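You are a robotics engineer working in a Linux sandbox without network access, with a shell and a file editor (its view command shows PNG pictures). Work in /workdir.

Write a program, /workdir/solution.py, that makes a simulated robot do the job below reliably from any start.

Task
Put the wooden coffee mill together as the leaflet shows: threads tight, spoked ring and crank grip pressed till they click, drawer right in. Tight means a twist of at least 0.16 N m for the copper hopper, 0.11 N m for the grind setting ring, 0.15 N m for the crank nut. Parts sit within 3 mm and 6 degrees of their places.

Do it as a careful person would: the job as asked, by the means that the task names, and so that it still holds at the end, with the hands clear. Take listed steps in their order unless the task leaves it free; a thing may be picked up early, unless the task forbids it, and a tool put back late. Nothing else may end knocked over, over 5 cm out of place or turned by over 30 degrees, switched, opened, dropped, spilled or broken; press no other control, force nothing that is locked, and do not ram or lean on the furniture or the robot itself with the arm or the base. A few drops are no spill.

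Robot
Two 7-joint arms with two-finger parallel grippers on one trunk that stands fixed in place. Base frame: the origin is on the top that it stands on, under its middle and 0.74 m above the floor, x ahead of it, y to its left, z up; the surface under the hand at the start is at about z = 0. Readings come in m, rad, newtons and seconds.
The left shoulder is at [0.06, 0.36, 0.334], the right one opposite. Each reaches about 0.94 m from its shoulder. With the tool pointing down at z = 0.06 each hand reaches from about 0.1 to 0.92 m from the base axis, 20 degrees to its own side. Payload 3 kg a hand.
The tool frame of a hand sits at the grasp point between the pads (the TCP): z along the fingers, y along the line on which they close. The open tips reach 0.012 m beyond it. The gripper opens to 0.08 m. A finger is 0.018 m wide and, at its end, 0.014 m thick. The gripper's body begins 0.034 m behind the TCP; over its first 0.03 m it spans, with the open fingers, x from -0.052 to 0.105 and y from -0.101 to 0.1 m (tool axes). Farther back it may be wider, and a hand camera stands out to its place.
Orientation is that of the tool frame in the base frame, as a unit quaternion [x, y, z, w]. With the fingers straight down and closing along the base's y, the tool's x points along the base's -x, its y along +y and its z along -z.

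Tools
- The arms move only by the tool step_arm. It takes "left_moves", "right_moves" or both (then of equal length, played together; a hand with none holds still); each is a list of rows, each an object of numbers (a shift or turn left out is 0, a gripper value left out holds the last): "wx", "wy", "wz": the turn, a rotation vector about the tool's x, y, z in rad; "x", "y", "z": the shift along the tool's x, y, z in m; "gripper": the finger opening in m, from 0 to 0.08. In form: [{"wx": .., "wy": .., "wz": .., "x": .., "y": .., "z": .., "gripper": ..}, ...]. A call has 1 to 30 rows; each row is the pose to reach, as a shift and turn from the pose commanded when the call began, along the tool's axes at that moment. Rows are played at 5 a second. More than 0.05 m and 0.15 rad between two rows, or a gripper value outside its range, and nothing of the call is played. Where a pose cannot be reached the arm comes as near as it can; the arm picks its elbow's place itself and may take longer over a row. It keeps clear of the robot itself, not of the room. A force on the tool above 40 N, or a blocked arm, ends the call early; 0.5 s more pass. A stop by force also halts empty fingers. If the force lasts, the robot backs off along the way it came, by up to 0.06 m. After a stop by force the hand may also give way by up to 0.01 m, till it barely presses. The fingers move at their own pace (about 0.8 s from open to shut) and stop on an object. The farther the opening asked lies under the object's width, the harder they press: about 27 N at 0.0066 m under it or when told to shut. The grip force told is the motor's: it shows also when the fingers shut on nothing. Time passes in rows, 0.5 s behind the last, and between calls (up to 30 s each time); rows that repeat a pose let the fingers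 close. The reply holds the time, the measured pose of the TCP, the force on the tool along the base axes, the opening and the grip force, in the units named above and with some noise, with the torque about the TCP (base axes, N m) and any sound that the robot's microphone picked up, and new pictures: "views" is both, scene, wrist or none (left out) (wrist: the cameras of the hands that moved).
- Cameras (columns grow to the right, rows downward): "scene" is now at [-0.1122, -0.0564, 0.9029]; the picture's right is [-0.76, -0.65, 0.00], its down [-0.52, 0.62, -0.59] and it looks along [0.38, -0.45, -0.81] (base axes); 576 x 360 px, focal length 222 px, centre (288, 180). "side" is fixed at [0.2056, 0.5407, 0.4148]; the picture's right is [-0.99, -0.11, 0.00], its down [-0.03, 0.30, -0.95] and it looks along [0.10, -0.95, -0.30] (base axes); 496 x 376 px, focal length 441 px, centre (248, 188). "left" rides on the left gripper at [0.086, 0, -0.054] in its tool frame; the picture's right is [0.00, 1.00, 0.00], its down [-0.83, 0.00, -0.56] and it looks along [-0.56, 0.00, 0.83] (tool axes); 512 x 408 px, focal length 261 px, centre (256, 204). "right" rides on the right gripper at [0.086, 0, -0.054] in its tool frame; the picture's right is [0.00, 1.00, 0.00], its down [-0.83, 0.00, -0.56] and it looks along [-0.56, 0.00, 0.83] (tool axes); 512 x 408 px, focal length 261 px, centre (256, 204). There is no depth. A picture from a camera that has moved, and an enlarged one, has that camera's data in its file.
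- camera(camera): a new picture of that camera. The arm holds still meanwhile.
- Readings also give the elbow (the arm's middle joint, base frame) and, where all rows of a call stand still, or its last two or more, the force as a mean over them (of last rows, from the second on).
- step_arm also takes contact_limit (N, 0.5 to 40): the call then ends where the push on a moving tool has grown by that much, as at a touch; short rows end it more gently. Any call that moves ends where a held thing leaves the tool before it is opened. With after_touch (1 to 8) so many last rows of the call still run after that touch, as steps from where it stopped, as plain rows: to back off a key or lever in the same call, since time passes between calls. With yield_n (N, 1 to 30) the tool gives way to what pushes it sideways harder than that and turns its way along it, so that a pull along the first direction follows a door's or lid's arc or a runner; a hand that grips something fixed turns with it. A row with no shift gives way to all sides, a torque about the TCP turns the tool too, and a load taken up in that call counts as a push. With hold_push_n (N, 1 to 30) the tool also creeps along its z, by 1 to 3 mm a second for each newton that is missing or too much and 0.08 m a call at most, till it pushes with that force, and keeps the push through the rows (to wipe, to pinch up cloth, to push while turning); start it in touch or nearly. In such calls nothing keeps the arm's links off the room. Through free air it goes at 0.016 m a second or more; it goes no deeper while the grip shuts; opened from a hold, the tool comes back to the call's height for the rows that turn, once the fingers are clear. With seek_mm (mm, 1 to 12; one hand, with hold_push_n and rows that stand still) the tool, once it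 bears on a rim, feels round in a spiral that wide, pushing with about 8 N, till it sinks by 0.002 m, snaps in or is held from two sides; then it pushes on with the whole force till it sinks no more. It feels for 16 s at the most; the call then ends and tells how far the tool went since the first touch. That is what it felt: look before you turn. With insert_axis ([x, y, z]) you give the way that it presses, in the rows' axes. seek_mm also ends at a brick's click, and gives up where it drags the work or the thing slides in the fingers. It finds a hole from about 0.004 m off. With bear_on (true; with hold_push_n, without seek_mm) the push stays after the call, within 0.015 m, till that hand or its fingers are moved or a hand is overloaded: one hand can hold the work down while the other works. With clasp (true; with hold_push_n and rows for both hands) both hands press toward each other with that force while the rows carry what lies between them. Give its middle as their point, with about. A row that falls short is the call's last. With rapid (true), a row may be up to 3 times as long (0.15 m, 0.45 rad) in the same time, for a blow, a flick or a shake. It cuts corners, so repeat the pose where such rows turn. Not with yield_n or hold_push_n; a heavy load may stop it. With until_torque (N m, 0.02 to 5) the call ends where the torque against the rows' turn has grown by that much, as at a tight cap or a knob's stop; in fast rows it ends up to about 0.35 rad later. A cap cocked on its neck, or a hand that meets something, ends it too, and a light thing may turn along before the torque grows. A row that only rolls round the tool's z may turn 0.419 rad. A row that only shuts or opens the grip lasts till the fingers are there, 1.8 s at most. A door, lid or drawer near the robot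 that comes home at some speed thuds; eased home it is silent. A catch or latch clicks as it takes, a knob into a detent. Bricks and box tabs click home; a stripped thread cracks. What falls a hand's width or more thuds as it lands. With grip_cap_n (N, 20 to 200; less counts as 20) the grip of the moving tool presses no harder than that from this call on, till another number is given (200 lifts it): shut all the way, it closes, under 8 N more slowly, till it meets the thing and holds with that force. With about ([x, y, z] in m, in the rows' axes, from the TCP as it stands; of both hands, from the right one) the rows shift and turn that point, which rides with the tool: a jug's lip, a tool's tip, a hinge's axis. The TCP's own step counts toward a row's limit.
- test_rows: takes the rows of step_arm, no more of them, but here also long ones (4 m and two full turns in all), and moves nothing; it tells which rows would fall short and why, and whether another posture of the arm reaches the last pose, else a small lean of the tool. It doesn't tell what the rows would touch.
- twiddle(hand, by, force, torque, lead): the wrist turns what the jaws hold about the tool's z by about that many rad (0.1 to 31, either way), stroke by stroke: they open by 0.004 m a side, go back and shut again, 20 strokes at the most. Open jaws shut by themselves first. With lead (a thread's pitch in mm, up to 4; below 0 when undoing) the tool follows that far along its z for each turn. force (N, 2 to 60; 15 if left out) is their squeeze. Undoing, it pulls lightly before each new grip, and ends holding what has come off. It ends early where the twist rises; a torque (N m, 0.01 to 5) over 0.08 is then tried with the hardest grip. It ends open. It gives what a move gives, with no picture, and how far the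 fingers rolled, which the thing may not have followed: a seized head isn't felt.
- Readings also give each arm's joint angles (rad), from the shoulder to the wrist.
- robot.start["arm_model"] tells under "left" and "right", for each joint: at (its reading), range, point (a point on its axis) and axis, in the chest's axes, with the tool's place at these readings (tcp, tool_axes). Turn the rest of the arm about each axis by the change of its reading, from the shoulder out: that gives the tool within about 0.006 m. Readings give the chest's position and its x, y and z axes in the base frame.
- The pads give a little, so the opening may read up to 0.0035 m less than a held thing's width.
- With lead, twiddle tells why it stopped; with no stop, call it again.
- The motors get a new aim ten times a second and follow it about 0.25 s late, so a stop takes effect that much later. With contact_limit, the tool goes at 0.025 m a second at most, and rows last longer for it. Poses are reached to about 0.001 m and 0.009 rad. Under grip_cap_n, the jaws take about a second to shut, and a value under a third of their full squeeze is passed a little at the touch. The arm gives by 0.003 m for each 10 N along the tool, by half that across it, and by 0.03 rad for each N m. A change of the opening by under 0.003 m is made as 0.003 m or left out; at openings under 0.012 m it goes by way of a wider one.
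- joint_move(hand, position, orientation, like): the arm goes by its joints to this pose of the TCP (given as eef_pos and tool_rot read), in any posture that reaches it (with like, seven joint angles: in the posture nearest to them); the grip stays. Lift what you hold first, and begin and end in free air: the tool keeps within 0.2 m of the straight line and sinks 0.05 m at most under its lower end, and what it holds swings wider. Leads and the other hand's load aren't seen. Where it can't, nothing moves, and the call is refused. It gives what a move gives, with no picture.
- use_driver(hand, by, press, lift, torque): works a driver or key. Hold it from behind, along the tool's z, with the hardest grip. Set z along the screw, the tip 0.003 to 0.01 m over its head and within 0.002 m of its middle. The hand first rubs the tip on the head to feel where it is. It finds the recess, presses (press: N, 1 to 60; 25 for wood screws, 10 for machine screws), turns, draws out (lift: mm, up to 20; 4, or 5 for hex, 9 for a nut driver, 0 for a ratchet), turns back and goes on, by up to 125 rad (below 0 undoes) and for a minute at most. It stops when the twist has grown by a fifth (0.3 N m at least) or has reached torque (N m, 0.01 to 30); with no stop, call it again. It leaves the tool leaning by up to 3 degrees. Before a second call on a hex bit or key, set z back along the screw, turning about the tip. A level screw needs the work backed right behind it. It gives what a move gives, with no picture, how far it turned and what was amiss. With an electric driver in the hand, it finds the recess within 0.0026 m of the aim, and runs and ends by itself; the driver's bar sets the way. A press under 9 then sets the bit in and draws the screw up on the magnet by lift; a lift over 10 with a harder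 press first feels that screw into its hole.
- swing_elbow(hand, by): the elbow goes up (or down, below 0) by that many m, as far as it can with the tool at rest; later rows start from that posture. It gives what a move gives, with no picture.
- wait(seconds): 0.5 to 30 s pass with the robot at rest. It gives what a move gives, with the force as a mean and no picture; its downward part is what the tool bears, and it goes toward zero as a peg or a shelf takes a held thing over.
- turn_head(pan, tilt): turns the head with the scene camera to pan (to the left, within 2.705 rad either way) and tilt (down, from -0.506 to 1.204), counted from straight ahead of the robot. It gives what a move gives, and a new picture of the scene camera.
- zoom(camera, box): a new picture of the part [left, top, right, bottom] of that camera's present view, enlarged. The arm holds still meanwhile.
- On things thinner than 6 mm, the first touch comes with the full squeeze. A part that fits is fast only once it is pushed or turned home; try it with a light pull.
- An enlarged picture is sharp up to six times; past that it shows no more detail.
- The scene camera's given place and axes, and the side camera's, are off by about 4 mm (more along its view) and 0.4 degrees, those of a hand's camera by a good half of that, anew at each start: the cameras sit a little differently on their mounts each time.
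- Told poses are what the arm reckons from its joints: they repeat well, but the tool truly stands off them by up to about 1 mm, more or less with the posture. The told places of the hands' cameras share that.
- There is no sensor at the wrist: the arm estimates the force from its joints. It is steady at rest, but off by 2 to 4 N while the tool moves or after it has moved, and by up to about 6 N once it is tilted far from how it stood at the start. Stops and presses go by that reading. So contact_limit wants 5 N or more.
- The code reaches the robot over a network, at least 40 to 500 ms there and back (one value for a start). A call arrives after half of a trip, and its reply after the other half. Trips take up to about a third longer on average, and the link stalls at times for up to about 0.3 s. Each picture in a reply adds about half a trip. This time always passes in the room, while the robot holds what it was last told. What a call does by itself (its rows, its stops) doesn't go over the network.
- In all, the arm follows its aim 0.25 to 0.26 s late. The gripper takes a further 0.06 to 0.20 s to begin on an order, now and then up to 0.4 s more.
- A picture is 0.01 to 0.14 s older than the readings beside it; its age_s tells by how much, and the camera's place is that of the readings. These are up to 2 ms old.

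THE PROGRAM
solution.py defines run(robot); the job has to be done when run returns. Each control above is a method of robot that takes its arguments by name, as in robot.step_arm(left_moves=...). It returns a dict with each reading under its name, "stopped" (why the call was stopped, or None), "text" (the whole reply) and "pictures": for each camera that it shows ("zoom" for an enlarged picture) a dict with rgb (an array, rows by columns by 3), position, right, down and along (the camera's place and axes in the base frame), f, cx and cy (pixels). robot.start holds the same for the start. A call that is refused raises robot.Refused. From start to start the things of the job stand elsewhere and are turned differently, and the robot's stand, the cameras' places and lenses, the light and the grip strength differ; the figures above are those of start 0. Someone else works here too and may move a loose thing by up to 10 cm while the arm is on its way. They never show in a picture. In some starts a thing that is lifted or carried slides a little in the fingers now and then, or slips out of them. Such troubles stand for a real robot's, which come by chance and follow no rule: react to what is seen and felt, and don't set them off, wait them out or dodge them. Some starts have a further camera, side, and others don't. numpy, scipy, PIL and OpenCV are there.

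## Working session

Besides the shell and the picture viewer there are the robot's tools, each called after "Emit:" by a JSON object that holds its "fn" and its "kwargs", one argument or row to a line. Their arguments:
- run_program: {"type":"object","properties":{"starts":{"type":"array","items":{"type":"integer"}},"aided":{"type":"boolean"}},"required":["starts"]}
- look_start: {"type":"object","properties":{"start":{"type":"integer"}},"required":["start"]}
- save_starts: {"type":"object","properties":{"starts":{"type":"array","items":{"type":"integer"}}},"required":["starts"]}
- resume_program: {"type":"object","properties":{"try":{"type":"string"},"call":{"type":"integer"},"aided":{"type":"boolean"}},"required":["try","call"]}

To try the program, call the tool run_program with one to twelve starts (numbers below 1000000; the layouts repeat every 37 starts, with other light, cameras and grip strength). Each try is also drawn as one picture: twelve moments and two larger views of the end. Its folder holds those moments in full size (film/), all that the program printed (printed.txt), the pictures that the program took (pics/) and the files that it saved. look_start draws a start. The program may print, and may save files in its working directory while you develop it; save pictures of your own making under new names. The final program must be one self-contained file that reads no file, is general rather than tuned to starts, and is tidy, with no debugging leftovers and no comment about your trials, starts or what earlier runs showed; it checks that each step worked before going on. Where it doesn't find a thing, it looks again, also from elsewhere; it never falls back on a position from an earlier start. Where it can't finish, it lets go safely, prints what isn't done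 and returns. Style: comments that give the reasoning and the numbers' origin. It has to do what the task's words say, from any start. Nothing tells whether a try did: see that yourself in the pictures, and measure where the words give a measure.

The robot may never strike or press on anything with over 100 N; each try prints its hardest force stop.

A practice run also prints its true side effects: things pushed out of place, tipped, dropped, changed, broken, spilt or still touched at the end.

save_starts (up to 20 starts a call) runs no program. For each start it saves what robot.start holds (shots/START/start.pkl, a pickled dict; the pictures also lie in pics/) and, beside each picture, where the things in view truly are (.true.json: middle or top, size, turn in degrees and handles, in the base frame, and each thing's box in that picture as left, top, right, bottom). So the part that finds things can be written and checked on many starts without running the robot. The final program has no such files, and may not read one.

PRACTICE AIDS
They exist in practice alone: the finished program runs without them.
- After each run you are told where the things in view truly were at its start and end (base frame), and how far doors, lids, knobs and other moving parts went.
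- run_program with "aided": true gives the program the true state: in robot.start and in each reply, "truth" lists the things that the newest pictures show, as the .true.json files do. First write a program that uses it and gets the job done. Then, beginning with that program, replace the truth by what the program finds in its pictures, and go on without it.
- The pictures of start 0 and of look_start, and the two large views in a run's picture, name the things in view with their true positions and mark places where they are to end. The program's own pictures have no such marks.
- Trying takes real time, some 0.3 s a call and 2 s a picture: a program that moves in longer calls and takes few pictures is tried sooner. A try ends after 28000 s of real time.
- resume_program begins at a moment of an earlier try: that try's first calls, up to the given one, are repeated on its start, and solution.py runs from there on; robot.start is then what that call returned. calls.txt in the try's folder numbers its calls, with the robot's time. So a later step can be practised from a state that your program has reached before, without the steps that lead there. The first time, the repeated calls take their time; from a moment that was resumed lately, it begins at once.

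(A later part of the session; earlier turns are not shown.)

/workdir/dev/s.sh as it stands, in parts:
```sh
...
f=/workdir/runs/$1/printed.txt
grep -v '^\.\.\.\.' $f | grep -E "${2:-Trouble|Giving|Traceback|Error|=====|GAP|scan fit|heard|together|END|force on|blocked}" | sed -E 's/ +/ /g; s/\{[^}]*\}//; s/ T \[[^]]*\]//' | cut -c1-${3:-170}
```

```bash
cd /workdir && grep -v '^\.\.\.\.' runs/045_start43/printed.txt | sed -E 's/ +/ /g; s/\{[^}]*\}//' | awk '/^\[41[5-9]\]|^\[4[2-9][0-9]\]|^\[50[0-9]\]/' | cut -c1-210
```

```text
[423] fit073 crank grip at [313.85 -30.82 -0.02] yaw -120.0 tilt 0.0 share 0.86 
[431] fit074 in hand moved [-2.24 -0.09 -0.63] [ 0.3 -3.05 0.43] [0.53, 0.95, 0.96, 0.96]
[432] fit075 mill at [ 409.13 -170.76 0.27] yaw -97.8 tilt 0.0 share 0.79 
[433] fit076 crank at [ 409.02 -170.33 161.27] yaw 98.0 tilt 0.0 share 0.80 
[433] guide [-0.12 0.43 0. ] turn 0
[435] step_arm r  [400.3 -99.3 199.6] F [1.4, -1.4, 1.2] T [0.04, 0.09, -0.01] w 27.1 | stopped in row 27 (right hand): touch
[436] step_arm r  [400. -99.1 199.6] F [0.2, 0.2, 1.6] T [-0.01, 0.02, -0.11] w 27.1 | heard: pop / stopped in row 6 (right hand): touch
[436] landed crank grip [-70.06 -19.73 173.68]
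[444] fit077 mill at [ 407.86 -168.99 0. ] yaw -97.4 tilt 0.0 share 0.76 
[446] step_arm l  [397.8 -95.2 184.7] F [-1.0, -0.7, 1.3] T [0.24, -0.04, 0.25] w 46.7 | heard: snap
[448] ===== close_catches t 1200 real 1799
[451] fit078 mill at [ 407.86 -169.53 -0.01] yaw -97.3 tilt 0.0 share 0.77 
[462] fit079 mill at [ 409.11 -171.78 0.43] yaw -97.5 tilt 0.0 share 0.80 
[465] step_arm r  [ 409. -171.3 165.5] F [1.9, -0.9, 1.3] T [-0.01, 0.16, 0.11] w 31.1 | stopped in row 19 (right hand): touch
[466] step_arm r  [ 409.4 -171.8 165.2] F [1.6, -1.0, 1.5] T [0.02, 0.15, 0.09] w 31.1 | stopped in row 4 (right hand): touch
[481] fit080 mill at [ 407.95 -169.46 -0.35] yaw -97.3 tilt 0.0 share 0.78 
[491] fit081 mill at [ 409.44 -171.26 0.47] yaw -97.5 tilt 0.0 share 0.84 
[494] step_arm r  [ 409.6 -171. 164. ] F [3.1, -2.8, 1.0] T [0.25, 0.34, 0.1] w 31.5 | stopped in row 19 (right hand): touch
[509] fit082 mill at [ 408.19 -168.89 -0.11] yaw -96.8 tilt 0.0 share 0.83 
```

```bash
cd /workdir && cat dev/hooks.py | head -80; sed -n 430,540p runs/045_start43/calls.txt | cut -c1-170
```

```text
# ======================= development hooks (not part of the final program) =======================
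import pickle,time,traceback,os
np.set_printoptions(precision=2,suppress=True,linewidth=170)
SHORT={'wooden coffee mill':MILL,'grounds drawer':DRAWER,'ring burr':BURR,'burr shaft':SHAFT,'bronze bush':BUSH,'crank spacer':SPACER,'mill crank':CRANK,'copper hopper':HOPPER,'spoked bearing ring':SPOKED,'grind setting ring':SETTING,'crank nut':NUT,'crank grip':GRIP,'shaft holder':HOLDER,'leaflet':'leaflet'}
DEV=SimpleNamespace(n=0,pic=0,truth={},verbose=True,cam='',t0=time.time())
def true_frame(m,t):
    f=upright(*t['centre'],t['yaw']*DEG)
    return f@pose(-m.middle*np.array([not m.round,not m.round,1]))
def note_truth(r):
    for t in r.get('truth') or []:
        if t['name']=='mesh filter': DEV.filter=t['centre']
        m=SHORT.get(t['name'])
        if m is None or (m=='leaflet' and t['centre'][1]>0.05): continue
        DEV.truth[m]=t
def say(*a): print(f'[{DEV.n}]',*a,flush=True)
def extra_text(r):
    keep=[l for l in r['text'].split('\n') if l and not l.startswith(('stops so far','left joints allow','right joints allow','t:','left_','right_','chest','head pan','truth','picture','Picture'))]
    return ' / '.join(keep).replace('the force on the tool changed by as much as was asked; the commanded pose now lies on the row\'s line, as far along as the tool got','touch')[:420]
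_call=Cell.call
def call(self,name,**kw):
    try: r=_call(self,name,**kw)
    except self.robot.Refused as e:
        raise
    DEV.n+=1; note_truth(r)
    side=kw.get('hand') or('left' if 'left_moves' in kw else 'right')
    opts={k:v for k,v in kw.items() if not k.endswith('_moves') and k not in('hand','position','orientation','like')}
    if name in('zoom','camera'): DEV.cam=kw['camera'][0]; return r
    x=extra_text(r)
    if x or r['stopped'] or(DEV.verbose and opts):
        say(name,side[0],opts,np.array(r[side+'_eef_pos'])*1e3,'F',r[side+'_wrist_force'],'T',r[side+'_wrist_torque'],'w %.1f'%(r[side+'_width']*1e3),'|',x)
    return r
Cell.call=call
def overlay(P,items,tag):
    im=P.rgb[:,:,::-1].copy()
    for model,frame in items:
        own,n=P.outline(model,frame)
        for u in P.project(carry(frame,own)): cv2.circle(im,(int((u[0]-.5)*16),int((u[1]-.5)*16)),12,(255,255,0),-1,cv2.LINE_AA,4)
    im=np.ascontiguousarray(im[::-1,::-1] if P.tool is not None else im); cv2.putText(im,tag,(4,400),0,.5,(0,255,255),1,cv2.LINE_AA)
    DEV.pic+=1; cv2.imwrite(f'fit{DEV.pic:03d}_c{DEV.n}.jpg',im)
    pickle.dump(dict(rgb=P.rgb,f=P.focal,cx=P.centre[0],cy=P.centre[1],camera=P.camera,tool=P.tool,items=[(m.name,f) for m,f in items],fingers=[f for _,f in P.fingers]),open(f'fit{DEV.pic:03d}.pkl','wb'))
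_fit=fit
def fit(P,model,frame,*a,**k):
    f,share=_fit(P,model,frame,*a,**k)
    if getattr(DEV,'quiet',0): DEV.last=P; DEV.shares.append(round(share,2)); return f,share
    overlay(P,[(model,f)],f'{model.name} {share:.2f}')
    say(f'  fit{DEV.pic:03d}',model.name,'at',f[:3,3]*1e3,'yaw %.1f tilt %.1f share %.2f'%(yaw_of(f)/DEG,tilt_of(f)/DEG,share),off_truth(P,model,f))
    return f,share
def off_truth(P,model,f):
    t=DEV.truth.get(MILL if model.name=='mill' else model)
    if not t: return ''
    m=MILL if model.name=='mill' else model
    d=(carry(f,m.middle*np.array([not m.round,not m.round,1]))[:2]-t['centre'][:2])*1e3
    v=unit(P.camera[:2,2]); return 'ERR %s along %.1f side %s'%(d.round(1),d@v,DEV.cam)
_cal=Cell.calibrate
def calibrate(self,arm):
    m=self.mount[arm]; _cal(self,arm); e=inverse(m)@self.mount[arm]; say('calibrated',arm.side,e[:3,3]*1e3,rotvec_of(e[:3,:3])*1e3)
Cell.calibrate=calibrate
_see=Hands.see_load
def see_load(self,arm,*a,**k):
    b=arm.in_hand; DEV.quiet=1; DEV.shares=[]
    try: _see(self,arm,*a,**k)
    finally:
        DEV.quiet=0; d=arm.in_hand@inverse(b)
        if DEV.shares: overlay(DEV.last,[(arm.load.model,DEV.last.tool@arm.in_hand)],str(DEV.shares))
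        say(f'  fit{DEV.pic:03d} in hand moved',(arm.in_hand-b)[:3,3]*1e3,rotvec_of(d[:3,:3])/DEG,DEV.shares)
Hands.see_load=see_load
_plan=Planner.plan
def describe(g): return g and '%s cost %.1f+%.1f w%.0f pitch %.0f skew %.0f in way %s'%(g.arm.side,g.cost,g.use.cost,g.hold.width*1e3,np.arcsin(g.hold.tool[2,0])/DEG,g.skew/DEG,[str(t) for t in g.in_way+g.use.in_way])
def plan(self,thing,*a,**k):
    t=time.time();p=_plan(self,thing,*a,**k)
    say('plan',thing,describe(p[0]),'uses',[(u.arm.side[0],round(float(u.cost),1)) for u in p[1][:3]],'%.1fs'%(time.time()-t)); return p
Planner.plan=plan
_pm=Planner.plan_move
def plan_move(self,thing,*a,**k):
    t=time.time();p=_pm(self,thing,*a,**k)
    say('  move',thing,describe(p),thing.frame[:2,3],'->',p and p.use.tools[-1][:2,3],'%.1fs'%(time.time()-t)); return p
Planner.plan_move=plan_move
def tr(*ms):
430 1150.9 s wait
431 1150.9 s zoom
432 1151.4 s zoom
433 1158.7 s zoom
434 1159.6 s step_arm
435 1165.6 s step_arm
436 1167.5 s step_arm
437 1168.6 s step_arm
438 1170.0 s step_arm
439 1172.8 s joint_move
440 1174.9 s joint_move
441 1176.7 s step_arm
442 1179.8 s joint_move
443 1180.9 s wait
444 1181.0 s zoom
445 1191.9 s step_arm
446 1197.5 s step_arm
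447 1198.5 s step_arm
448 1199.8 s step_arm
449 1201.2 s joint_move
450 1202.3 s wait
451 1202.4 s zoom
452 1212.9 s step_arm
453 1218.5 s step_arm
454 1219.5 s step_arm
455 1221.0 s step_arm
456 1224.5 s joint_move
457 1225.6 s step_arm
458 1228.7 s joint_move
459 1229.7 s joint_move
460 1231.2 s step_arm
461 1232.3 s wait
462 1232.3 s zoom
463 1241.3 s step_arm
464 1242.1 s step_arm
465 1247.3 s step_arm
466 1248.9 s step_arm
467 1250.2 s step_arm
468 1251.6 s step_arm
469 1253.0 s step_arm
470 1254.3 s step_arm
471 1255.7 s step_arm
472 1257.0 s step_arm
473 1258.4 s step_arm
474 1259.8 s step_arm
475 1261.1 s step_arm
476 1262.3 s step_arm
477 1264.0 s joint_move
478 1267.0 s joint_move
479 1270.2 s joint_move
480 1271.5 s wait
481 1271.5 s zoom
482 1282.6 s step_arm
483 1288.2 s step_arm
484 1289.2 s step_arm
485 1290.5 s step_arm
486 1294.0 s joint_move
487 1297.1 s joint_move
488 1298.2 s joint_move
489 1299.3 s step_arm
490 1300.4 s wait
491 1300.5 s zoom
492 1309.5 s step_arm
493 1310.2 s step_arm
494 1315.4 s step_arm
495 1316.4 s step_arm
496 1317.7 s step_arm
497 1319.1 s step_arm
498 1320.5 s step_arm
499 1321.8 s step_arm
500 1323.2 s step_arm
501 1324.5 s step_arm
502 1325.9 s step_arm
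503 1327.3 s step_arm
504 1328.4 s step_arm
505 1330.0 s joint_move
506 1333.0 s joint_move
507 1336.2 s joint_move
508 1337.3 s wait
509 1337.4 s zoom
510 1348.1 s step_arm
511 1353.6 s step_arm
512 1354.8 s step_arm
513 1356.2 s step_arm
514 1359.6 s joint_move
515 1362.2 s joint_move
516 1363.2 s joint_move
517 1364.3 s step_arm
518 1365.4 s wait
519 1365.4 s zoom
520 1374.8 s step_arm
521 1375.5 s step_arm
522 1380.7 s step_arm
523 1382.0 s step_arm
524 1383.4 s step_arm
525 1384.8 s step_arm
526 1386.1 s step_arm
527 1387.5 s step_arm
528 1388.9 s step_arm
529 1390.2 s step_arm
530 1391.6 s step_arm
531 1392.7 s step_arm
532 1394.1 s step_arm
533 1397.4 s joint_move
534 1398.5 s wait
535 1398.5 s zoom
536 1405.4 s zoom
537 1405.7 s zoom
538 1406.9 s joint_move
539 1408.0 s wait
540 1408.2 s zoom
```

```bash
cd /workdir && for r in runs/03[3-9]_* runs/04*_*; do if grep -q 'pop' $r/printed.txt 2>/dev/null; then echo "== $r"; grep -E 'pop|snap|click|=====' $r/printed.txt | grep -B1 -A4 'pop' | sed -E 's/ +/ /g; s/\{[^}]*\}//; s/ T \[[^]]*\]//' | cut -c1-150; fi; done 2>/dev/null | head -120
```

```text
== runs/034_start21
[346] ===== crank spacer
[417] step_arm l  [395. -96.2 210.7] F [-0.2, 0.8, -1.5] w 18.4 | heard: pop
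[428] ===== crank
[468] ===== crank nut
[502] ===== crank grip
[552] step_arm r  [378.6 -26.6 184.6] F [-3.1, -1.2, 0.5] w 46.8 | heard: snap
[591] popped [('body', -91.0, 0, 0.0), ('hopper', -43.0, 0, 0.07), ('ring', 136.0, 0, 0.121), ('ring', 64.0, 0, 0.133), ('shaft', -14.0, 1, 0.058), ('
 raise Trouble("no click was heard")
<run_path>.Trouble: no click was heard
== runs/034_start3
[345] ===== crank
[421] step_arm r  [ 429.4 -136.1 184.6] F [-3.9, -1.1, -1.8] w 17.8 | heard: pop / stopped in row 3 (right hand): touch
== runs/037_start8
[591] ===== screw_on grind setting ring t 1102 real 1363
[1128] step_arm l  [ 421.3 -123.8 175. ] F [-0.2, 3.8, 0.9] w 37.4 | heard: pop / stopped in row 5 (left hand): touch
== runs/042_start30
[456] ===== screw_on crank nut t 1331 real 2321
[484] twiddle r  [415.6 -96.4 186.9] F [-0.2, 0.0, 0.3] w 24.1 | heard: pop / fingers rolled: 0.768 / strokes: 3 / stopped: it has come off its thread
[501] ===== close_catches t 1617 real 2778
== runs/042_start7
[590] ===== screw_on crank nut t 1481 real 2717
[644] step_arm r  [ 375. -120.7 183.2] F [0.1, -3.5, -0.8] w 23.4 | heard: pop
[645] step_arm l  [353.8 9.5 162.6] F [2.0, -3.0, 0.2] w 0.0 | heard: snap
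[657] ===== put_on crank grip t 1831 real 3241
[695] ===== press_grip crank grip t 1914 real 3335
[702] step_arm l  [347.2 -53.1 184.7] F [0.8, -0.5, -1.2] w 46.7 | heard: snap
== runs/043_start18
[352] ===== screw_on grind setting ring t 1166 real 1913
[372] twiddle r  [ 444. -215.5 153.1] F [0.7, 1.0, -0.3] w 37.7 | heard: pop / fingers rolled: 2.356 / strokes: 2 / stopped: it has come off its threa
[373] twiddle r  [ 443.8 -215.2 152.8] F [-0.3, 1.4, -0.3] w 57.7 | heard: snap / fingers rolled: 0.768 / strokes: 3 / stopped: the twist at the wrist
[384] ===== put_on crank spacer t 1343 real 2134
[407] ===== put_on crank t 1440 real 2232
[438] ===== screw_on crank nut t 1538 real 2353
== runs/043_start20
[587] ===== close_catches t 2025 real 3030
[611] step_arm r  [ 405.8 -212.7 181.7] F [-2.2, -0.9, 16.9] w 30.4 | heard: pop
== runs/044_start1
[406] ===== screw_on crank nut t 1139 real 1903
[440] step_arm r  [ 410.4 -107.9 193. ] F [1.4, 0.9, -2.2] w 24.1 | heard: pop / stopped in row 21 (right hand): touch
[441] step_arm r  [ 410.4 -107.7 192.9] F [1.6, -0.3, 0.3] w 24.1 | heard: snap / stopped in row 6 (right hand): touch
[465] ===== put_on_grip crank grip t 1463 real 2527
[538] step_arm l  [402.9 -32.6 184.7] F [-0.9, 1.5, -0.8] w 46.6 | heard: snap
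[540] ===== aim_crank crank grip t 1660 real 2779
== runs/045_start43
[392] ===== put_on_grip crank grip t 1071 real 1673
[436] step_arm r  [400. -99.1 199.6] F [0.2, 0.2, 1.6] w 27.1 | heard: pop / stopped in row 6 (right hand): touch
[446] step_arm l  [397.8 -95.2 184.7] F [-1.0, -0.7, 1.3] w 46.7 | heard: snap
[448] ===== close_catches t 1200 real 1799
A catch sits in its place and bears the full push, but its click was not heard.
[537] ===== aim_crank crank grip t 1398 real 2134
== runs/045_start49
[337] ===== screw_on grind setting ring t 836 real 1389
[354] step_arm r  [ 358. -203.7 157.3] F [-1.9, -1.6, -0.7] w 39.2 | heard: pop / stopped in row 21 (right hand): touch
[533] ===== close_catches t 2356 real 3033
A catch sits in its place and bears the full push, but its click was not heard.
[604] ===== put_on crank spacer t 2492 real 3189
[624] ===== put_on crank t 2532 real 3222
== runs/045_start56
[461] ===== put_on_grip crank grip t 1231 real 1984
[540] step_arm r  [363.9 -56.1 198.8] F [3.5, 1.6, 2.7] w 27.0 | heard: pop / stopped in row 4 (right hand): touch
[550] step_arm l  [365.6 -52.6 184.5] F [0.4, -0.3, -1.0] w 46.5 | heard: snap
[552] ===== close_catches t 1418 real 2296
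[575] step_arm l  [ 374.2 -129.1 164.7] F [-1.1, -2.6, -0.2] w 30.9 | heard: snap / stopped in row 2 (left hand): the force on the tool passed its lim
[576] ===== aim_crank crank grip t 1473 real 2380
== runs/045_start63
[536] ===== aim_crank crank grip t 1378 real 2170
[552] step_arm r  [ 354.1 -111.3 188.4] F [-1.0, 2.3, 1.1] w 24.1 | heard: pop
[559] ===== close_catches t 1433 real 2313
A catch sits in its place and bears the full push, but its click was not heard.
```

```bash
cd /workdir && grep -v '^\.\.\.\.' runs/045_start49/printed.txt | sed -E 's/ +/ /g; s/\{[^}]*\}//; s/ T \[[^]]*\]//' | grep -vE 'scan fit|SURVEY' | awk '/spoked ring t/{p=1} p' | cut -c1-170 | head -120
```

```text
[293] ===== put_on spoked ring t 739 real 1269
[293] plan spoked ring right cost 2.5+1.5 w23 pitch 35 skew 0 in way [] uses [('r', 1.5)] 0.7s
[297] fit047 spoked ring at [459.45 31.3 -0.03] yaw 0.0 tilt 0.0 share 0.92 
[304] fit048 in hand moved [-0.23 0.02 -0.38] [0.03 0.32 0.03] [0.93, 0.93, 0.85, 0.88]
[305] fit049 mill at [ 359.28 -203.29 0.01] yaw -98.8 tilt 0.0 share 0.84 
[307] step_arm r  [ 359.6 -204.2 148. ] F [-1.8, 1.2, 2.3] w 21.8 | stopped in row 22 (right hand): touch
[308] step_arm r  [ 359.7 -204.3 148. ] F [-2.6, 0.3, 1.9] w 21.8 | stopped in row 4 (right hand): touch
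[308] landed spoked ring [ 0.5 0.41 121.26]
[312] step_arm r  [ 359.9 -204.4 146.7] F [-6.9, 2.6, 21.7] w 21.8 | heard: snap
[314] ===== put_on bronze bush t 783 real 1312
[314] plan bronze bush right cost 2.7+0.9 w20 pitch 20 skew 0 in way [] uses [('r', 0.9), ('l', 1.6), ('r', 2.2)] 7.1s
[319] fit050 bronze bush at [ 312.55 -518.02 0.01] yaw 0.0 tilt 0.0 share 0.93 
[328] fit051 in hand moved [ 0.27 -0.02 -0.32] [0.05 0.66 0.02] [0.95, 0.95, 0.95, 0.95]
[329] fit052 mill at [ 358.81 -203.49 -0.07] yaw -99.1 tilt 0.0 share 0.86 
[330] fit053 burr shaft at [ 358.67 -203.48 57.93] yaw -99.1 tilt 0.0 share 0.80 
[330] guide [-0.14 0.01 0. ] turn 0
[334] step_arm r  [ 359.8 -204.2 155.7] F [-2.1, -2.0, 1.8] w 18.1 | stopped in row 10 (right hand): touch
[335] step_arm r  [ 359.8 -204.2 155.6] F [-2.4, -1.8, 1.9] w 18.1 | stopped in row 4 (right hand): touch
[335] landed bronze bush [ 0.23 0.45 125.35]
[337] ===== screw_on grind setting ring t 836 real 1389
[337] plan grind setting ring right cost 2.9+2.2 w40 pitch 0 skew 0 in way [] uses [('l', 1.6), ('r', 2.2)] 2.5s
[342] fit054 grind setting ring at [239.7 23.64 -0.01] yaw 80.0 tilt 0.0 share 0.94 
[350] fit055 in hand moved [-0.15 0. -0.33] [-0.04 0.41 0. ] [0.91, 0.91, 0.91, 0.92]
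[351] fit056 mill at [ 358.5 -203.56 0.12] yaw -99.0 tilt 0.0 share 0.86 
[352] fit057 burr shaft at [ 358.73 -203.76 58.12] yaw -99.0 tilt 0.0 share 0.73 
[352] guide [ 0.23 -0.19 0. ] turn 0
[354] step_arm r  [ 358. -203.7 157.3] F [-1.9, -1.6, -0.7] w 39.2 | heard: pop / stopped in row 21 (right hand): touch
[355] step_arm r  [ 358. -203.7 157.3] F [-1.7, -1.3, -1.1] w 39.2 | stopped in row 5 (right hand): touch
[355] landed grind setting ring [ 0.27 0.3 136.91]
[356] twiddle r  [ 359.5 -203.7 159.2] F [-0.6, -1.3, 0.0] w 60.3 | fingers rolled: 17.279 / strokes: 7
[357] twiddle r  [ 359.8 -204.6 158.5] F [-0.6, -0.6, -0.3] w 60.3 | fingers rolled: 15.708 / strokes: 6
[358] twiddle r  [ 359.3 -204.3 160.1] F [0.0, -1.6, -1.3] w 59.9 | fingers rolled: 15.708 / strokes: 6
[368] fit058 mill at [ 358. -204.11 -0. ] yaw -99.2 tilt 0.0 share 0.84 
[369] fit059 grind setting ring at [ 358.02 -204.31 136.52] yaw -19.2 tilt 0.0 share 0.97 
[369] GAP grind setting ring 4.5
Trouble: the grind setting ring is not screwed right down. Trying again.
[377] fit060 mill at [ 359.23 -204.27 0.37] yaw -98.9 tilt 0.0 share 0.84 
[381] twiddle l  [ 360.1 -203.7 156.8] F [0.3, -1.1, 1.4] w 59.9 | fingers rolled: 20.246 / strokes: 7
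[382] twiddle l  [ 360. -203.1 155.4] F [-1.0, -0.9, 0.5] w 59.9 | fingers rolled: 15.708 / strokes: 6
[383] twiddle l  [ 359.6 -204. 153.3] F [-1.2, -0.1, 1.5] w 59.9 | fingers rolled: 15.708 / strokes: 6
[393] fit061 mill at [ 359.94 -204.43 0.06] yaw -98.9 tilt 0.0 share 0.88 
[394] fit062 grind setting ring at [ 359.66 -204.44 136.48] yaw -18.9 tilt 0.0 share 0.95 
[394] GAP grind setting ring 4.4
Trouble: the grind setting ring is not screwed right down. Trying again.
[408] fit063 mill at [ 358.8 -203.02 -0.11] yaw -98.8 tilt 0.0 share 0.91 
[417] fit066 mill at [ 359.02 -203.84 0.17] yaw -99.0 tilt 0.0 share 0.81 
[421] twiddle l  [ 360.4 -204.2 156.7] F [-1.5, -0.5, 0.8] w 58.8 | fingers rolled: 20.246 / strokes: 7
[422] twiddle l  [ 359.7 -204.2 154.1] F [-0.7, -1.1, 2.3] w 57.7 | fingers rolled: 15.708 / strokes: 6
[423] twiddle l  [ 359.3 -204.2 152.8] F [-1.4, 1.3, 0.4] w 57.7 | fingers rolled: 15.708 / strokes: 6
[433] fit067 mill at [ 359.55 -204.63 0.09] yaw -99.0 tilt 0.0 share 0.86 
[434] fit068 grind setting ring at [ 359.65 -204.7 135.98] yaw -19.0 tilt 0.0 share 0.95 
[434] GAP grind setting ring 3.9
Trouble: the grind setting ring is not screwed right down. Trying again.
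[443] fit069 mill at [ 358.15 -203.49 0.11] yaw -99.1 tilt 0.0 share 0.81 
[447] twiddle r  [ 359.6 -203.3 157.6] F [-2.3, -3.2, 1.4] w 59.9 | fingers rolled: 17.279 / strokes: 7
[448] twiddle r  [ 359.6 -203.6 157.5] F [-1.8, -1.0, -0.7] w 58.8 | fingers rolled: 15.708 / strokes: 6
[449] twiddle r  [ 359.6 -203.6 156. ] F [-0.2, -1.1, 0.4] w 59.2 | fingers rolled: 15.708 / strokes: 6
[459] fit070 mill at [ 357.84 -203.95 -0.17] yaw -99.1 tilt 0.0 share 0.86 
[460] fit071 grind setting ring at [ 357.92 -203.76 135.47] yaw -19.1 tilt 0.0 share 0.96 
[460] GAP grind setting ring 3.6
Trouble: the grind setting ring is not screwed right down. Trying again.
[474] fit072 mill at [ 358.49 -203.91 -0.32] yaw -98.9 tilt 0.0 share 0.89 
[490] fit076 mill at [ 359.14 -203.98 0.07] yaw -98.9 tilt 0.0 share 0.82 
[494] twiddle l  [ 359.8 -204. 155.3] F [-1.3, -1.0, 2.2] w 59.2 | fingers rolled: 20.246 / strokes: 7
[495] twiddle l  [ 359.9 -203.7 154.8] F [-1.4, 0.6, 2.2] w 60.3 | fingers rolled: 15.708 / strokes: 6
[496] twiddle l  [ 360.2 -203.1 152.5] F [-0.8, 0.3, 1.4] w 59.9 | fingers rolled: 15.708 / strokes: 6
[506] fit077 mill at [ 359.55 -204.38 -0.06] yaw -98.9 tilt 0.0 share 0.86 
[507] fit078 grind setting ring at [ 359.87 -204.49 134.65] yaw -18.9 tilt 0.0 share 0.95 
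[507] GAP grind setting ring 2.7
Trouble: the grind setting ring is not screwed right down. Trying again.
[516] fit079 mill at [ 358.15 -203.42 0.36] yaw -99.1 tilt 0.0 share 0.81 
[520] twiddle r  [ 358.9 -203.9 156.3] F [-1.7, -0.9, 1.3] w 59.9 | fingers rolled: 17.279 / strokes: 7
[521] twiddle r  [ 360. -203.6 156. ] F [-2.4, -0.9, -0.3] w 59.9 | fingers rolled: 15.708 / strokes: 6
[522] twiddle r  [ 359.9 -203.5 157.5] F [-1.7, -0.4, -0.2] w 59.9 | fingers rolled: 15.708 / strokes: 6
[532] fit080 mill at [ 357.67 -204. -0.23] yaw -99.1 tilt 0.0 share 0.85 
[533] fit081 grind setting ring at [ 357.69 -203.7 133.34] yaw -19.1 tilt 0.0 share 0.96 
[533] GAP grind setting ring 1.6
[533] ===== close_catches t 2356 real 3033
[541] fit082 mill at [ 359.6 -203.81 0.19] yaw -99.3 tilt 0.0 share 0.80 
[544] step_arm l  [ 359.5 -204.5 166.2] F [-0.7, 0.0, 3.8] w 31.1 | stopped in row 19 (left hand): touch
[545] step_arm l  [ 359.5 -203.7 166.4] F [-0.6, 0.9, 4.6] w 31.1 | stopped in row 6 (left hand): touch
[562] fit083 mill at [ 360.28 -204.4 0.01] yaw -99.0 tilt 0.0 share 0.87 
[565] step_arm l  [ 360.1 -204.2 165.1] F [-0.7, 0.0, 2.4] w 30.7 | stopped in row 19 (left hand): touch
[566] step_arm l  [ 360.1 -204.2 165.1] F [-0.6, 0.1, 2.7] w 30.7 | stopped in row 4 (left hand): touch
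[581] fit084 mill at [ 360.61 -204.6 0.15] yaw -99.0 tilt 0.0 share 0.87 
[584] step_arm l  [ 360.3 -204.8 165.2] F [-0.6, 0.4, 3.1] w 31.1 | stopped in row 19 (left hand): touch
[585] step_arm l  [ 360.3 -204.8 165.2] F [-1.2, 0.5, 3.3] w 31.1 | stopped in row 4 (left hand): touch
[603] fit085 mill at [ 358.42 -204.93 0.31] yaw -99.1 tilt 0.0 share 0.82 
[604] fit086 spoked ring at [ 358.59 -205.18 120.37] yaw -19.1 tilt 0.0 share 0.97 
[604] GAP spoked ring 0.1
A catch sits in its place and bears the full push, but its click was not heard.
[604] ===== put_on crank spacer t 2492 real 3189
[604] plan crank spacer right cost 2.2+1.2 w20 pitch 20 skew 0 in way [] uses [('r', 1.2)] 0.2s
[608] fit087 crank spacer at [359.56 -81.35 0. ] yaw 0.0 tilt 0.0 share 0.92 
[616] fit088 in hand moved [-0.13 -0.06 -0.32] [-0.03 0.2 -0.02] [0.88, 0.91, 0.91, 0.91]
[617] fit089 mill at [ 358.68 -205.23 0.09] yaw -99.1 tilt 0.0 share 0.83 
[618] fit090 burr shaft at [ 358.96 -205.42 58.09] yaw -99.1 tilt 0.0 share 0.87 
[618] guide [ 0.28 -0.19 0. ] turn 0
[621] step_arm r  [ 360.7 -204.7 167.7] F [-2.4, -2.3, 1.2] w 18.1 | stopped in row 6 (right hand): touch
[622] step_arm r  [ 360.8 -204.7 167.7] F [-2.1, -2.1, 1.3] w 18.1 | stopped in row 4 (right hand): touch
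[622] landed crank spacer [ -0.03 0.54 152.17]
[624] ===== put_on crank t 2532 real 3222
[632] fit091 mill at [ 359.82 -205.14 0.21] yaw -99.0 tilt 0.0 share 0.87 
[633] square -0.0
[633] plan crank None uses [('r', 0.7), ('l', 1.1), ('l', 0.8)] 0.6s
[633] move crank right cost 3.4+0.9 w7 pitch 0 skew 0 in way [] [ 0.47 -0.55] -> [ 0.28 -0.05] 0.9s
[640] fit092 crank at [ 472.41 -548.53 -0.04] yaw -173.1 tilt 0.0 share 0.85 
[648] fit093 in hand moved [-0.09 -0.03 0.14] [ 0.09 1.59 -0.03] [0.93, 0.93, 0.92, 0.93]
[654] fit094 crank at [204.17 -51.24 -0.1 ] yaw 0.2 tilt 0.0 share 0.89 
[654] plan crank left cost 2.1+1.1 w18 pitch 0 skew 0 in way [] uses [('l', 1.1), ('r', 1.6)] 0.2s
[663] fit095 crank at [204.45 -50.15 0.24] yaw 0.3 tilt 0.0 share 0.87 
[672] fit096 in hand moved [ 0.32 0.12 -0.57] [-0.02 -0.09 0.06] [0.83, 0.69, 0.86, 0.67]
[673] fit097 mill at [ 360.15 -204.46 0.69] yaw -98.8 tilt 0.0 share 0.85 
[674] fit098 burr shaft at [ 360.21 -204.91 58.69] yaw -98.8 tilt 0.0 share 0.80 
[674] guide [ 0.06 -0.45 0. ] turn -3
[676] step_arm l  [ 360.4 -206. 184.3] F [-1.3, 1.0, 2.3] w 17.8 | stopped in row 28 (left hand): touch
[677] step_arm l  [ 360. -206. 184.3] F [-1.4, 0.3, 3.2] w 17.8 | stopped in row 7 (left hand): touch
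[679] step_arm l  [ 359.9 -204.6 175.1] F [0.1, 1.4, 1.7] w 17.8 | stopped in row 22 (left hand): touch
[680] step_arm l  [ 360.2 -205.4 175.2] F [-2.5, 0.3, 2.0] w 17.8 | stopped in row 7 (left hand): touch
[680] landed crank [ 0.53 0.31 161.48]
```

```bash
cd /workdir && cat dev/src/20_parts.py; ls runs/045_start43 | grep -v '^fit' | head; sed -n '/def feel/,/^    def /p' dev/src/60_handling.py
```

```text
class Model:
    """The shape of a part. Its origin is under its middle as it stands upright."""

    def __init__(self, name, solids, bulk=None, round_=True):
        self.name, self.solids, self.round = name, solids, round_
        self.skin = np.vstack([carry(solid.frame, solid.skin()) for solid in solids])
        self.low, self.high = self.skin.min(0), self.skin.max(0)
        self.middle, self.size = (self.low + self.high) / 2, norm(self.high - self.low)
        self.radius, self.height = norm(self.skin[:, :2]).max(), self.high[2]
        if round_:
            self.middle[:2] = 0
            self.size = np.hypot(2 * self.radius, self.height)
        # As an obstacle it is a few blocks, as a load a few balls.
        self.bulk = bulk or [round_block(np.eye(4), self.radius, (0, self.height))]
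        cells = np.unique(np.round(self.skin / 0.025), axis=0, return_inverse=True)[1].ravel()
        groups = [self.skin[cells == k] for k in range(cells.max() + 1)]
        self.balls = np.array([[*g.mean(0), norm(g - g.mean(0)).max() + MM] for g in groups])

    def resting(self, rot):
        """The pose in which the part, turned like this, has its middle over the origin and touches the table."""
        depth = max(solid.reach(solid.frame[:3, :3].T @ -rot[2]) - rot[2] @ solid.frame[:3, 3]
                    for solid in self.solids)
        return pose(np.r_[-(rot @ self.middle)[:2], depth], rot)

    @property
    def on_side(self):
        """How a round part is turned when it has fallen over: with its middle as low as can be."""
        return min(turn(1, np.arange(70, 110) * DEG), key=lambda rot: carry(self.resting(rot), self.middle)[2])


def joined(name, members):
    """One model made of (model, pose) members."""
    solids = []
    for model, frame in members:
        for solid in map(copy.copy, model.solids):
            solid.frame = frame @ solid.frame
            solids.append(solid)
    return Model(name, solids, round_=False)


def box(x, y, z):
    return box_block(np.eye(4), *np.array([x, y, z]) * MM)


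def drum(radius, z, x=0):
    return round_block(pose((x * MM, 0, 0)), radius * MM, np.array(z) * MM)


def tube(inner, outer, low, high, chamfer=0.7):
    c = chamfer
    return [(inner + c, low), (outer - c, low), (outer, low + c), (outer, high - c),
            (outer - c, high), (inner + c, high), (inner, high - c), (inner, low + c)]


def lid(inner, outer, high, chamfer=0.7):
    """The chamfered top of a section, from the outside in."""
    return tube(inner, outer, 0, high, chamfer)[3:7]


def pin(radius, low, high, chamfer=0.7):
    return [(radius, low), (radius, high - chamfer), (radius - chamfer, high), (0, high)]


# All sizes in mm, measured by laying these shapes on enlarged pictures of the parts.
# The mill opens to its -y. The drawer's knob is at its -y, the crank's hub is its origin.
MILL = Model("mill body", [
    Brick((-64.8, 64.8), (-64.8, 64.8), (0, 9.7)), Brick((-52, 52), (-52, 52), (63.5, 70)),
    Brick((-52, -38.2), (-52, 52), (10, 63.5)), Brick((38.2, 52), (-52, 52), (10, 63.5)),
    Brick((-38.2, 38.2), (-52, 52), (48, 63.5)), Brick((-38.2, 38.2), (40, 52), (10, 48)),
    Lathe([(21.4, 70), (25.6, 70)] + lid(21.4, 25.6, 80, 1)),
    Lathe([(0, 70), (4.5, 70), (0, 70.05)])]
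    + [Lathe([(0, 70), (3.3, 70), (2.3, 71.4), (0, 72)], pose((x, y, 0)))
       for x, y in itertools.product((-0.0433, 0.0433), repeat=2)],
    [box((-65, 65), (-65, 65), (0, 10)), box((-52, 52), (-52, 52), (0, 70)), drum(25.6, (0, 80))], False)
DRAWER = Model("drawer", [
    Brick((-37, 37), (-32, 56.5), (0, 4)), Brick((-37, -33.3), (-32, 56.5), (0, 34.7)),
    Brick((33.3, 37), (-32, 56.5), (0, 34.7)), Brick((-37, 37), (52.8, 56.5), (0, 34.7)),
    Brick((-37, 37), (-32, -28.3), (0, 34.7)), Brick((-44, 44), (-37.7, -32), (0, 44)),
    Lathe([(0, 0), (4, 0), (4, 8.2), (9, 11.8), (9, 15.5), (5, 18.9), (0, 19.5)],
          pose((0, -0.0377, 0.019), turn(0, np.pi / 2)))],
    [box((-37, 37), (-32, 57), (0, 35)), box((-44, 44), (-38, -32), (0, 44)),
     box((-9, 9), (-57, -38), (10, 28))], False)
BURR = Model("ring burr", [Lathe(tube(15, 21, 0, 20, 1))])
SHAFT = Model("burr shaft", [
    Lathe([(0, 0), (3.3, 0), (4, 0.7), (4, 14), (13.8, 14), (13.8, 17.7), (6.6, 33.8), (0, 33.8)]),
    Lathe([(0, 33.8), (4, 33.8), (4, 103.5), (0, 103.5)]),
    Lathe([(0, 112.5)] + pin(2.45, 112.5, 125, 0.9))],
    [drum(14, (0, 34)), drum(4, (0, 125))])
SQUARE = Model("shaft's square", [Brick((-2.65, 2.65), (-2.65, 2.65), (103.5, 112.5))], round_=False)
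HOLDER = Model("shaft holder", [      # its origin is under the hole for the shaft
    Brick((-30, 100), (-28, 28), (0, 16.2)),
    Lathe([(0, 16.2)] + pin(3.7, 16.2, 28, 0.3), pose((0.07, 0, 0)))],
    [box((-30, 100), (-28, 28), (0, 16)), drum(4, (0, 28), 70)], False)
HOPPER = Model("copper hopper", [
    Lathe([(26, 0), (29.6, 0)] + lid(26, 29.6, 55) + [(26, 29), (18, 21.5), (18, 20.5), (26, 20.5)])])
SPOKED = Model("spoked ring", [
    Lathe([(22.1, 0), (25.6, 0), (25.6, 5), (28.9, 5), (29.6, 5.7)] + lid(22.1, 29.6, 12)),
    Lathe(tube(7.3, 11.6, 3, 20))], [drum(29.6, (0, 12)), drum(11.6, (0, 20))])
BUSH = Model("bronze bush", [
    Lathe([(4.3, 0), (6.3, 0), (6.9, 0.6), (6.9, 15.2), (9.3, 15.2), (10, 15.9)] + lid(4.3, 10, 23))])
SETTING = Model("grind setting ring", [
    Lathe([(12, 0), (19.9, 0), (19.9, 15.5), (18.9, 16.2), (19.4, 16.8)] + lid(4.4, 19.4, 20)
          + [(4.4, 16), (12, 16)])])
SPACER = Model("crank spacer", [Lathe(tube(4.4, 10, 0, 9))])
CRANK_LENGTH = 0.072
CRANK = Model("crank", [
    Brick((-9, -3.25), (-9, 9), (0, 10)), Brick((3.25, 9), (-9, 9), (0, 10)),
    Brick((-3.25, 3.25), (-9, -3.25), (0, 10)), Brick((-3.25, 3.25), (3.25, 9), (0, 10)),
    Brick((9, 66), (-6.7, 6.7), (1.2, 8.7)),
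    Lathe([(0, 0), (9, 0), (9, 10)] + pin(3.5, 10, 23), pose((CRANK_LENGTH, 0, 0)))],
    [box((-9, 81), (-9, 9), (0, 10)), drum(3.5, (0, 23), 72)], False)
NUT = Model("crank nut", [
    Lathe([(2.5, 0), (6.1, 0), (6.1, 4), (12.2, 4), (12.2, 13.5), (11.5, 14), (8.6, 14), (7.8, 15.6),
           (6.4, 16.9), (4.6, 17.8), (2.4, 18.3), (0, 18.5), (0, 12), (2.5, 12)])])
GRIP = Model("crank grip", [
    Lathe([(3.9, 0), (11.3, 0), (12, 0.7), (12, 14.6), (11.6, 15.2), (14.4, 22.3), (14.3, 26.5), (11.6, 32.8),
           (9, 34.9), (4.5, 36.7), (0, 37.1), (0, 13), (3.9, 13)])])
# The leaflets are A3 sheets that lean back by 30 degrees; the origin is under the lower edge.
SHEET = [(0, -210, 4), (0, 210, 4), (150, 210, 262), (150, -210, 262)]
LEAFLET = Model("leaflet", [Wire(list(zip(SHEET, SHEET[1:] + SHEET[:1])))], round_=False)

# Tints against the table, measured in pictures: hue and its spread in degrees, and least strength.
STEEL, BEECH, WALNUT, COPPER = (-135, 20, 0.075), (22, 20, 0.045), (39, 15, 0.09), (26, 13, 0.13)
GREEN, ROSEWOOD, BRASS = (178, 20, 0.3), (-15, 30, 0.07), (62, 16, 0.1)
GLARE, BLACK = "glare", "black"
# Large parts are looked for first.
MATERIALS = {MILL: (STEEL, WALNUT, BRASS, GLARE), HOLDER: (BEECH,), DRAWER: (BEECH, ROSEWOOD, BRASS),
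             SHAFT: (STEEL, GLARE, BLACK), HOPPER: (COPPER, GLARE), SPOKED: (STEEL,), CRANK: (STEEL, GLARE),
             BURR: (STEEL, GLARE, BLACK), SETTING: (GREEN,), GRIP: (ROSEWOOD, GLARE), NUT: (BRASS, GLARE),
             BUSH: (COPPER, GLARE), SPACER: (STEEL, GLARE)}


class Thing:
    """A part, and where it is believed to be (None: not known)."""

    def __init__(self, model, frame=None):
        self.model, self.frame = model, frame
        self.hint = None        # where to look first when it is lost
        self.upset = False      # whether it may have fallen over
        self.failures = []      # the (arm, hold) pairs that have gone wrong with it

    def lose(self, place, upset=True):
        self.frame, self.hint, self.upset = None, place, upset

    @property
    def middle(self):
        return carry(self.frame, self.model.middle)

    @property
    def blocks(self):
        return [(self.frame @ middle, half, radius) for middle, half, radius in self.model.bulk]

    @property
    def lies(self):
        return tilt_of(self.frame) > 0.5

    def __str__(self):
        return self.model.name
calls.txt
film
film.png
pics
printed.txt
solution.py
    def feel(self, arm, goal, slow=0.0, limit=TOUCH):
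        """Goes straight to a pose, ending at a touch; gives how far it stayed short.

        A stop comes a quarter of a second late, so the last stretch is done in short rows.
        The force reading can stop the hand in free air, so a stop counts only if the next
        try gets no farther."""
        short = np.inf
        for _ in range(5):
            far, start, tools = norm((goal - arm.command)[:3, 3]), arm.command, []
            if far > slow + 2 * MM and short == np.inf:
                start = pose(goal[:3, 3] + (start - goal)[:3, 3] * slow / far, goal[:3, :3])
                tools = between(arm.command, start, 0.01, 0.05)
            tools += between(start, goal, 0.8 * MM, 0.05)
            stopped = any(arm.play(tools[k:k + MAX_ROWS], contact_limit=limit)["stopped"]
                          for k in range(0, len(tools), MAX_ROWS))
            before, short = short, norm((goal - arm.tool)[:3, 3])
            if not stopped or before - short < 0.7 * MM:
                break
        return short

    # ---- looking ----
    def face(self, point, distance, arms, headings=YAWS):
```

```bash
cd /workdir && sed -n '/^class Arm/,$p' dev/src/30_arm.py | sed -n '/def reading/,$p' | grep -n "def " ; sed -n '/    def expect/,$p' dev/src/30_arm.py
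```

```text
1:    def reading(self, name):
5:    def joints(self):
9:    def tool(self):
13:    def width(self):
17:    def other(self):
21:    def frames(self, joints):
33:    def tool_at(self, joints):
37:    def slack(self, joints):
41:    def postures(self, tool, count=120):
69:    def follow(self, joints, tools):
93:    def hand_balls(self, opening, loaded=True):
101:    def balls(self, joints, hand):
109:    def link_gap(self, joints, blocks, other_joints, opening):
129:    def travel_gaps(self, joints, blocks):
140:    def play(self, tools, opening=None, **options):
153:    def expect(self, command, stopped=False):
169:    def line(self, tool, step=ROW_SHIFT, opening=None, **options):
175:    def rise(self, height, step=ROW_SHIFT):
178:    def short_of(self, tool, distance):
182:    def back_off(self):
189:    def fingers(self, opening, **options):
192:    def putting(self, point, place):
199:    def route(self, goal, blocks):
205:        def free_part(a, b):
213:        def raised(joints):
220:        def tool_path(way):
233:    def grown_route(self, start, goal, free_part):
268:    def joint_line(self, goal):
288:    def travel(self, goal):
298:    def park(self):
302:    def strain(self, joints):
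309:    def best_posture(self, tools, opening, blocks, other_joints):
    def expect(self, command, stopped=False):
        """Keeps track of the commanded pose, from which rows count.

        Each move lands up to half a millimetre off at random; counting from the reading
        instead would add the last move's error to the next."""
        error = inverse(command) @ self.tool
        self.command = command.copy()
        if stopped or norm(error[:3, 3]) > 4 * MM:
            self.command[:3, 3] = self.tool[:3, 3]
        if norm(rotvec_of(error[:3, :3])) > 0.02:
            self.command[:3, :3] = self.tool[:3, :3]
        if self.load and (self.width < self.hold.least or "left the tool" in self.cell.reply["text"]):
            thing, self.load = self.load, None
            thing.lose(self.tool[:3, 3])
            raise Trouble(f"the {thing} slipped out of the fingers")

    def line(self, tool, step=ROW_SHIFT, opening=None, **options):
        """Goes straight to a pose; tells whether it got there without a stop."""
        tools = between(self.command, tool, step, ROW_TURN)
        return not any(self.play(tools[k:k + MAX_ROWS], opening, **options)["stopped"]
                       for k in range(0, len(tools), MAX_ROWS))

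    def rise(self, height, step=ROW_SHIFT):
        return self.line(shifted(self.command, height * UP), step)

    def short_of(self, tool, distance):
        """The pose that lies so far before a pose, on the straight way that the hand is on."""
        return shifted(tool, distance * unit((self.way_in[0] - self.way_in[1])[:3, 3]))

    def back_off(self):
        """Draws the hand back as far as where its straight way began."""
        if len(self.way_in) == 2:
            left = (self.way_in[0] - self.command)[:3, 3] @ self.short_of(np.eye(4), 1)[:3, 3]
            if left > 2 * MM:
                self.line(self.short_of(self.command, left), 0.015)

    def fingers(self, opening, **options):
        return self.play([self.command], opening, **options)

    def putting(self, point, place):
        """The command that brings a point of the load to a place without turning the tool.

        The tool's turn is a little off, too, but stays as it is while none is asked for."""
        return pose(place - self.tool[:3, :3] @ carry(self.in_hand, point), self.command[:3, :3])

    # ---- travel ----
    def route(self, goal, blocks):
        """Postures between which straight joint moves keep clear, or None."""
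        start = self.joints
        ends = np.array([start, goal])
        end_gaps = self.travel_gaps(ends, blocks) - 0.002

        def free_part(a, b):
            way = np.linspace(a, b, int(abs(b - a).max() / 0.04) + 2)
            # A move may begin or end nearer to things than it should pass them.
            wanted = (end_gaps + 0.03 * norm(way[:, None] - ends)[..., None]).min(1)
            short = self.travel_gaps(way, blocks) < np.minimum(wanted, TRAVEL_GAP)
            blocked = np.flatnonzero(short.any(1))
            return (True, b) if not len(blocked) else (False, way[max(blocked[0] - 3, 0)])

        def raised(joints):
            tool = self.tool_at(joints)
            for height in (0.05, 0.1, 0.16):
                way, good = self.follow(joints, between(tool, shifted(tool, height * UP), 0.02, 1))
                if good[0]:
                    yield [way[-1, 0]]

        def tool_path(way):
            places = self.frames(np.linspace(way[:-1], way[1:], 8))[1][..., 7, :]
            return norm(np.diff(places, axis=0)).sum()

        # Mostly the straight way will do, or one that begins or ends with a lift.
        simple = [[start] + first + last + [goal]
                  for first, last in itertools.product([[], *raised(start)], [[], *raised(goal)])]
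        for way in sorted(simple, key=tool_path):
            if all(free_part(a, b)[0] for a, b in zip(way, way[1:])):
                return way[1:]
        found = list(filter(None, (self.grown_route(start, goal, free_part) for _ in range(3))))
        return min(found, key=tool_path)[1:] if found else None

    def grown_route(self, start, goal, free_part):
        """Grows random trees of free moves from both ends till they meet."""
        trees = [[(start, None)], [(goal, None)]]
        for attempt in range(600):
            spread = 0.3 + attempt / 300
            aim = start + (goal - start) * self.random.random() + self.random.normal(0, spread, 7)
            aim = np.clip(aim, self.low + 0.16, self.high - 0.16)
            tips = {}
            for k in (attempt % 2, 1 - attempt % 2):
                near = min(trees[k], key=lambda node: norm(node[0] - aim))
                met, aim = free_part(near[0], aim)
                tips[k] = (aim, near)
                if norm(aim - near[0]) > 0.1:
                    trees[k].append(tips[k])
            if met:
                break
        else:
            return None
        halves = [[], []]
        for k, node in tips.items():
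            while node:
                halves[k].append(node[0])
                node = node[1]
        way = halves[0][::-1] + halves[1][1:]
        for _ in range(40):      # cut corners
            if len(way) > 2:
                k = self.random.integers(1, len(way) - 1)
                nearer = (way[k - 1] + way[k + 1]) / 2
                nearer = nearer + (way[k] - nearer) * self.random.uniform(0.3, 0.9)
                if free_part(way[k - 1], way[k + 1])[0]:
                    del way[k]
                elif free_part(way[k - 1], nearer)[0] and free_part(nearer, way[k + 1])[0]:
                    way[k] = nearer
        return way

    def joint_line(self, goal):
        """A straight move in the joints, in pieces that joint_move takes as they are."""
        start = self.joints
        places = self.frames(np.linspace(start, goal, 15))[1][:, 7]
        bulge = norm(places - np.linspace(places[0], places[-1], 15)).max()
        if bulge > 0.12 or places[:, 2].min() < min(places[0, 2], places[-1, 2]) - 0.03:
            return self.joint_line((start + goal) / 2) and self.joint_line(goal)
        tool = self.tool_at(goal)
        try:
            reply = self.cell.call("joint_move", hand=self.side, position=tool[:3, 3].tolist(),
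                                   orientation=Rotation.from_matrix(tool[:3, :3]).as_quat().tolist(),
                                   like=goal.tolist())
        except self.cell.robot.Refused:
            if abs(goal - start).max() > 0.3:
                return self.joint_line((start + goal) / 2) and self.joint_line(goal)
            # Over so short a way the elbow stays near its planned place with rows as well.
            return self.line(tool) and norm(self.tool[:3, 3] - tool[:3, 3]) < 4 * MM
        self.expect(tool, reply["stopped"])
        return not reply["stopped"]

    def travel(self, goal):
        """Goes to a posture through free air."""
        way = self.route(goal, self.cell.blocks())
        if way is None:
            raise NoWay(f"no free way for the {self.side} arm")
        self.way_in = []
        for joints in way:
            if not self.joint_line(joints):
                raise Trouble(f"the {self.side} arm was stopped on its way")

    def park(self):
        if abs(self.joints - REST).max() > 0.1:
            self.travel(REST)

    def strain(self, joints):
        """A cost for postures: near a limit, twisted, or with the elbow hanging out."""
        near_limit = np.maximum(0.3 - np.minimum(joints - self.low, self.high - joints), 0)
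        elbow = self.frames(joints)[1][..., 3, 2]
        return (8 * (near_limit ** 2).sum(-1) / 0.3 + 0.25 * abs(joints[..., [0, 2, 4]]).sum(-1)
                + 6 * np.maximum(0.52 - elbow, 0))

    def best_posture(self, tools, opening, blocks, other_joints):
        """The cheapest posture at the first pose from which step_arm can go through the rest.

        Gives (cost, posture), or None."""
        # The last pose is mostly the hardest to reach, so the search runs backwards from it.
        joints = self.postures(tools[-1])
        if len(joints):
            joints = joints[self.link_gap(joints, blocks, other_joints, opening) > TRAVEL_GAP / 2]
        if not len(joints):
            return None
        joints = joints[np.argsort(self.strain(joints))][:60]
        joints = joints[::1 + len(joints) // 16]
        way, good = self.follow(joints, along(tools[::-1], 0.015, 0.1))
        if not good.any():
            return None
        way = way[:, good]
        gap = self.link_gap(way[::-3], blocks, other_joints, opening).min(0)
        cost = (self.strain(way).max(0) + 0.25 * norm(way[-1] - self.joints)
                + 30 * np.maximum(0.04 - gap, 0))
        cost[gap < TRAVEL_GAP / 2] = np.inf
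        best = np.argmin(cost)
        return (cost[best], way[-1, best]) if np.isfinite(cost[best]) else None
```

```bash
cd /workdir && sed -n '/    def close_on/,/    def bring/p' dev/src/60_handling.py | head -90; sed -n '/    def play/,/    def expect/p' dev/src/30_arm.py; grep -n "^TOUCH\|^GRIP_\|TOUCH =" dev/src/*.py
```

```text
    def close_on(self, thing, arm, hold, tool):
        """Comes down to a part and shuts the fingers on it."""
        opening = arm.width
        arm.line(arm.short_of(tool, 0.045))
        if self.feel(arm, tool) > 3 * MM:       # a finger that lands on the part stays 6 mm short or more
            thing.failures.append((arm, hold))
            raise Trouble(f"the hand met something on its way to the {thing}")
        arm.fingers(0)
        if not hold.least < arm.width < hold.width + 2 * MM:
            arm.fingers(opening)
            if thing in self.cell.loose():
                thing.lose(thing.middle)
            raise Trouble(f"the fingers did not close on the {thing}")
        arm.load, arm.in_hand, arm.hold = thing, inverse(arm.tool) @ thing.frame, hold
        # The fingers push the part to their middle.
        arm.in_hand[1, 3] = inverse(hold.tool)[1, 3]

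    def take(self, thing, grasp):
        arm = grasp.arm
        try:
            self.go(grasp)
        except NoWay:
            thing.failures.append((arm, grasp.hold))
            raise
        self.locate(thing, arm)
        pinch = carry(thing.frame, inverse(grasp.in_hand)[:3, 3])
        frame = swung(thing.frame, pinch, grasp.skew * UP)
        tool = frame @ inverse(grasp.in_hand)
        room = swept(along([arm.command, tool], 0.015, 0.1), arm.hand_balls(grasp.opening))
        if min(self.cell.gaps(room, self.cell.standing([thing])).values()) < -MM:
            raise Trouble(f"the {thing} stands too near to something for the hand as it is")
        arm.grasp, thing.frame = grasp, frame
        self.close_on(thing, arm, grasp.hold, tool)

    def bring(self, arm, work):
    def play(self, tools, opening=None, **options):
        """Plays poses as step_arm rows; opening is one value or one for each pose."""
        rows = []
        for tool, gap in zip(tools, np.broadcast_to(opening, len(tools))):
            step = inverse(self.command) @ tool
            values = np.r_[step[:3, 3], rotvec_of(step[:3, :3])].round(6)
            rows.append(dict(zip(("x", "y", "z", "wx", "wy", "wz"), values.tolist())))
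            if gap is not None:
                rows[-1]["gripper"] = float(np.clip(gap, 0, OPEN))
        reply = self.cell.call("step_arm", **{f"{self.side}_moves": rows}, **options)
        self.expect(tools[-1], reply["stopped"])
        return reply

    def expect(self, command, stopped=False):
dev/src/60_handling.py:6:TOUCH = 7.0                 # N; the force reading is off by up to 4 N on the move
```

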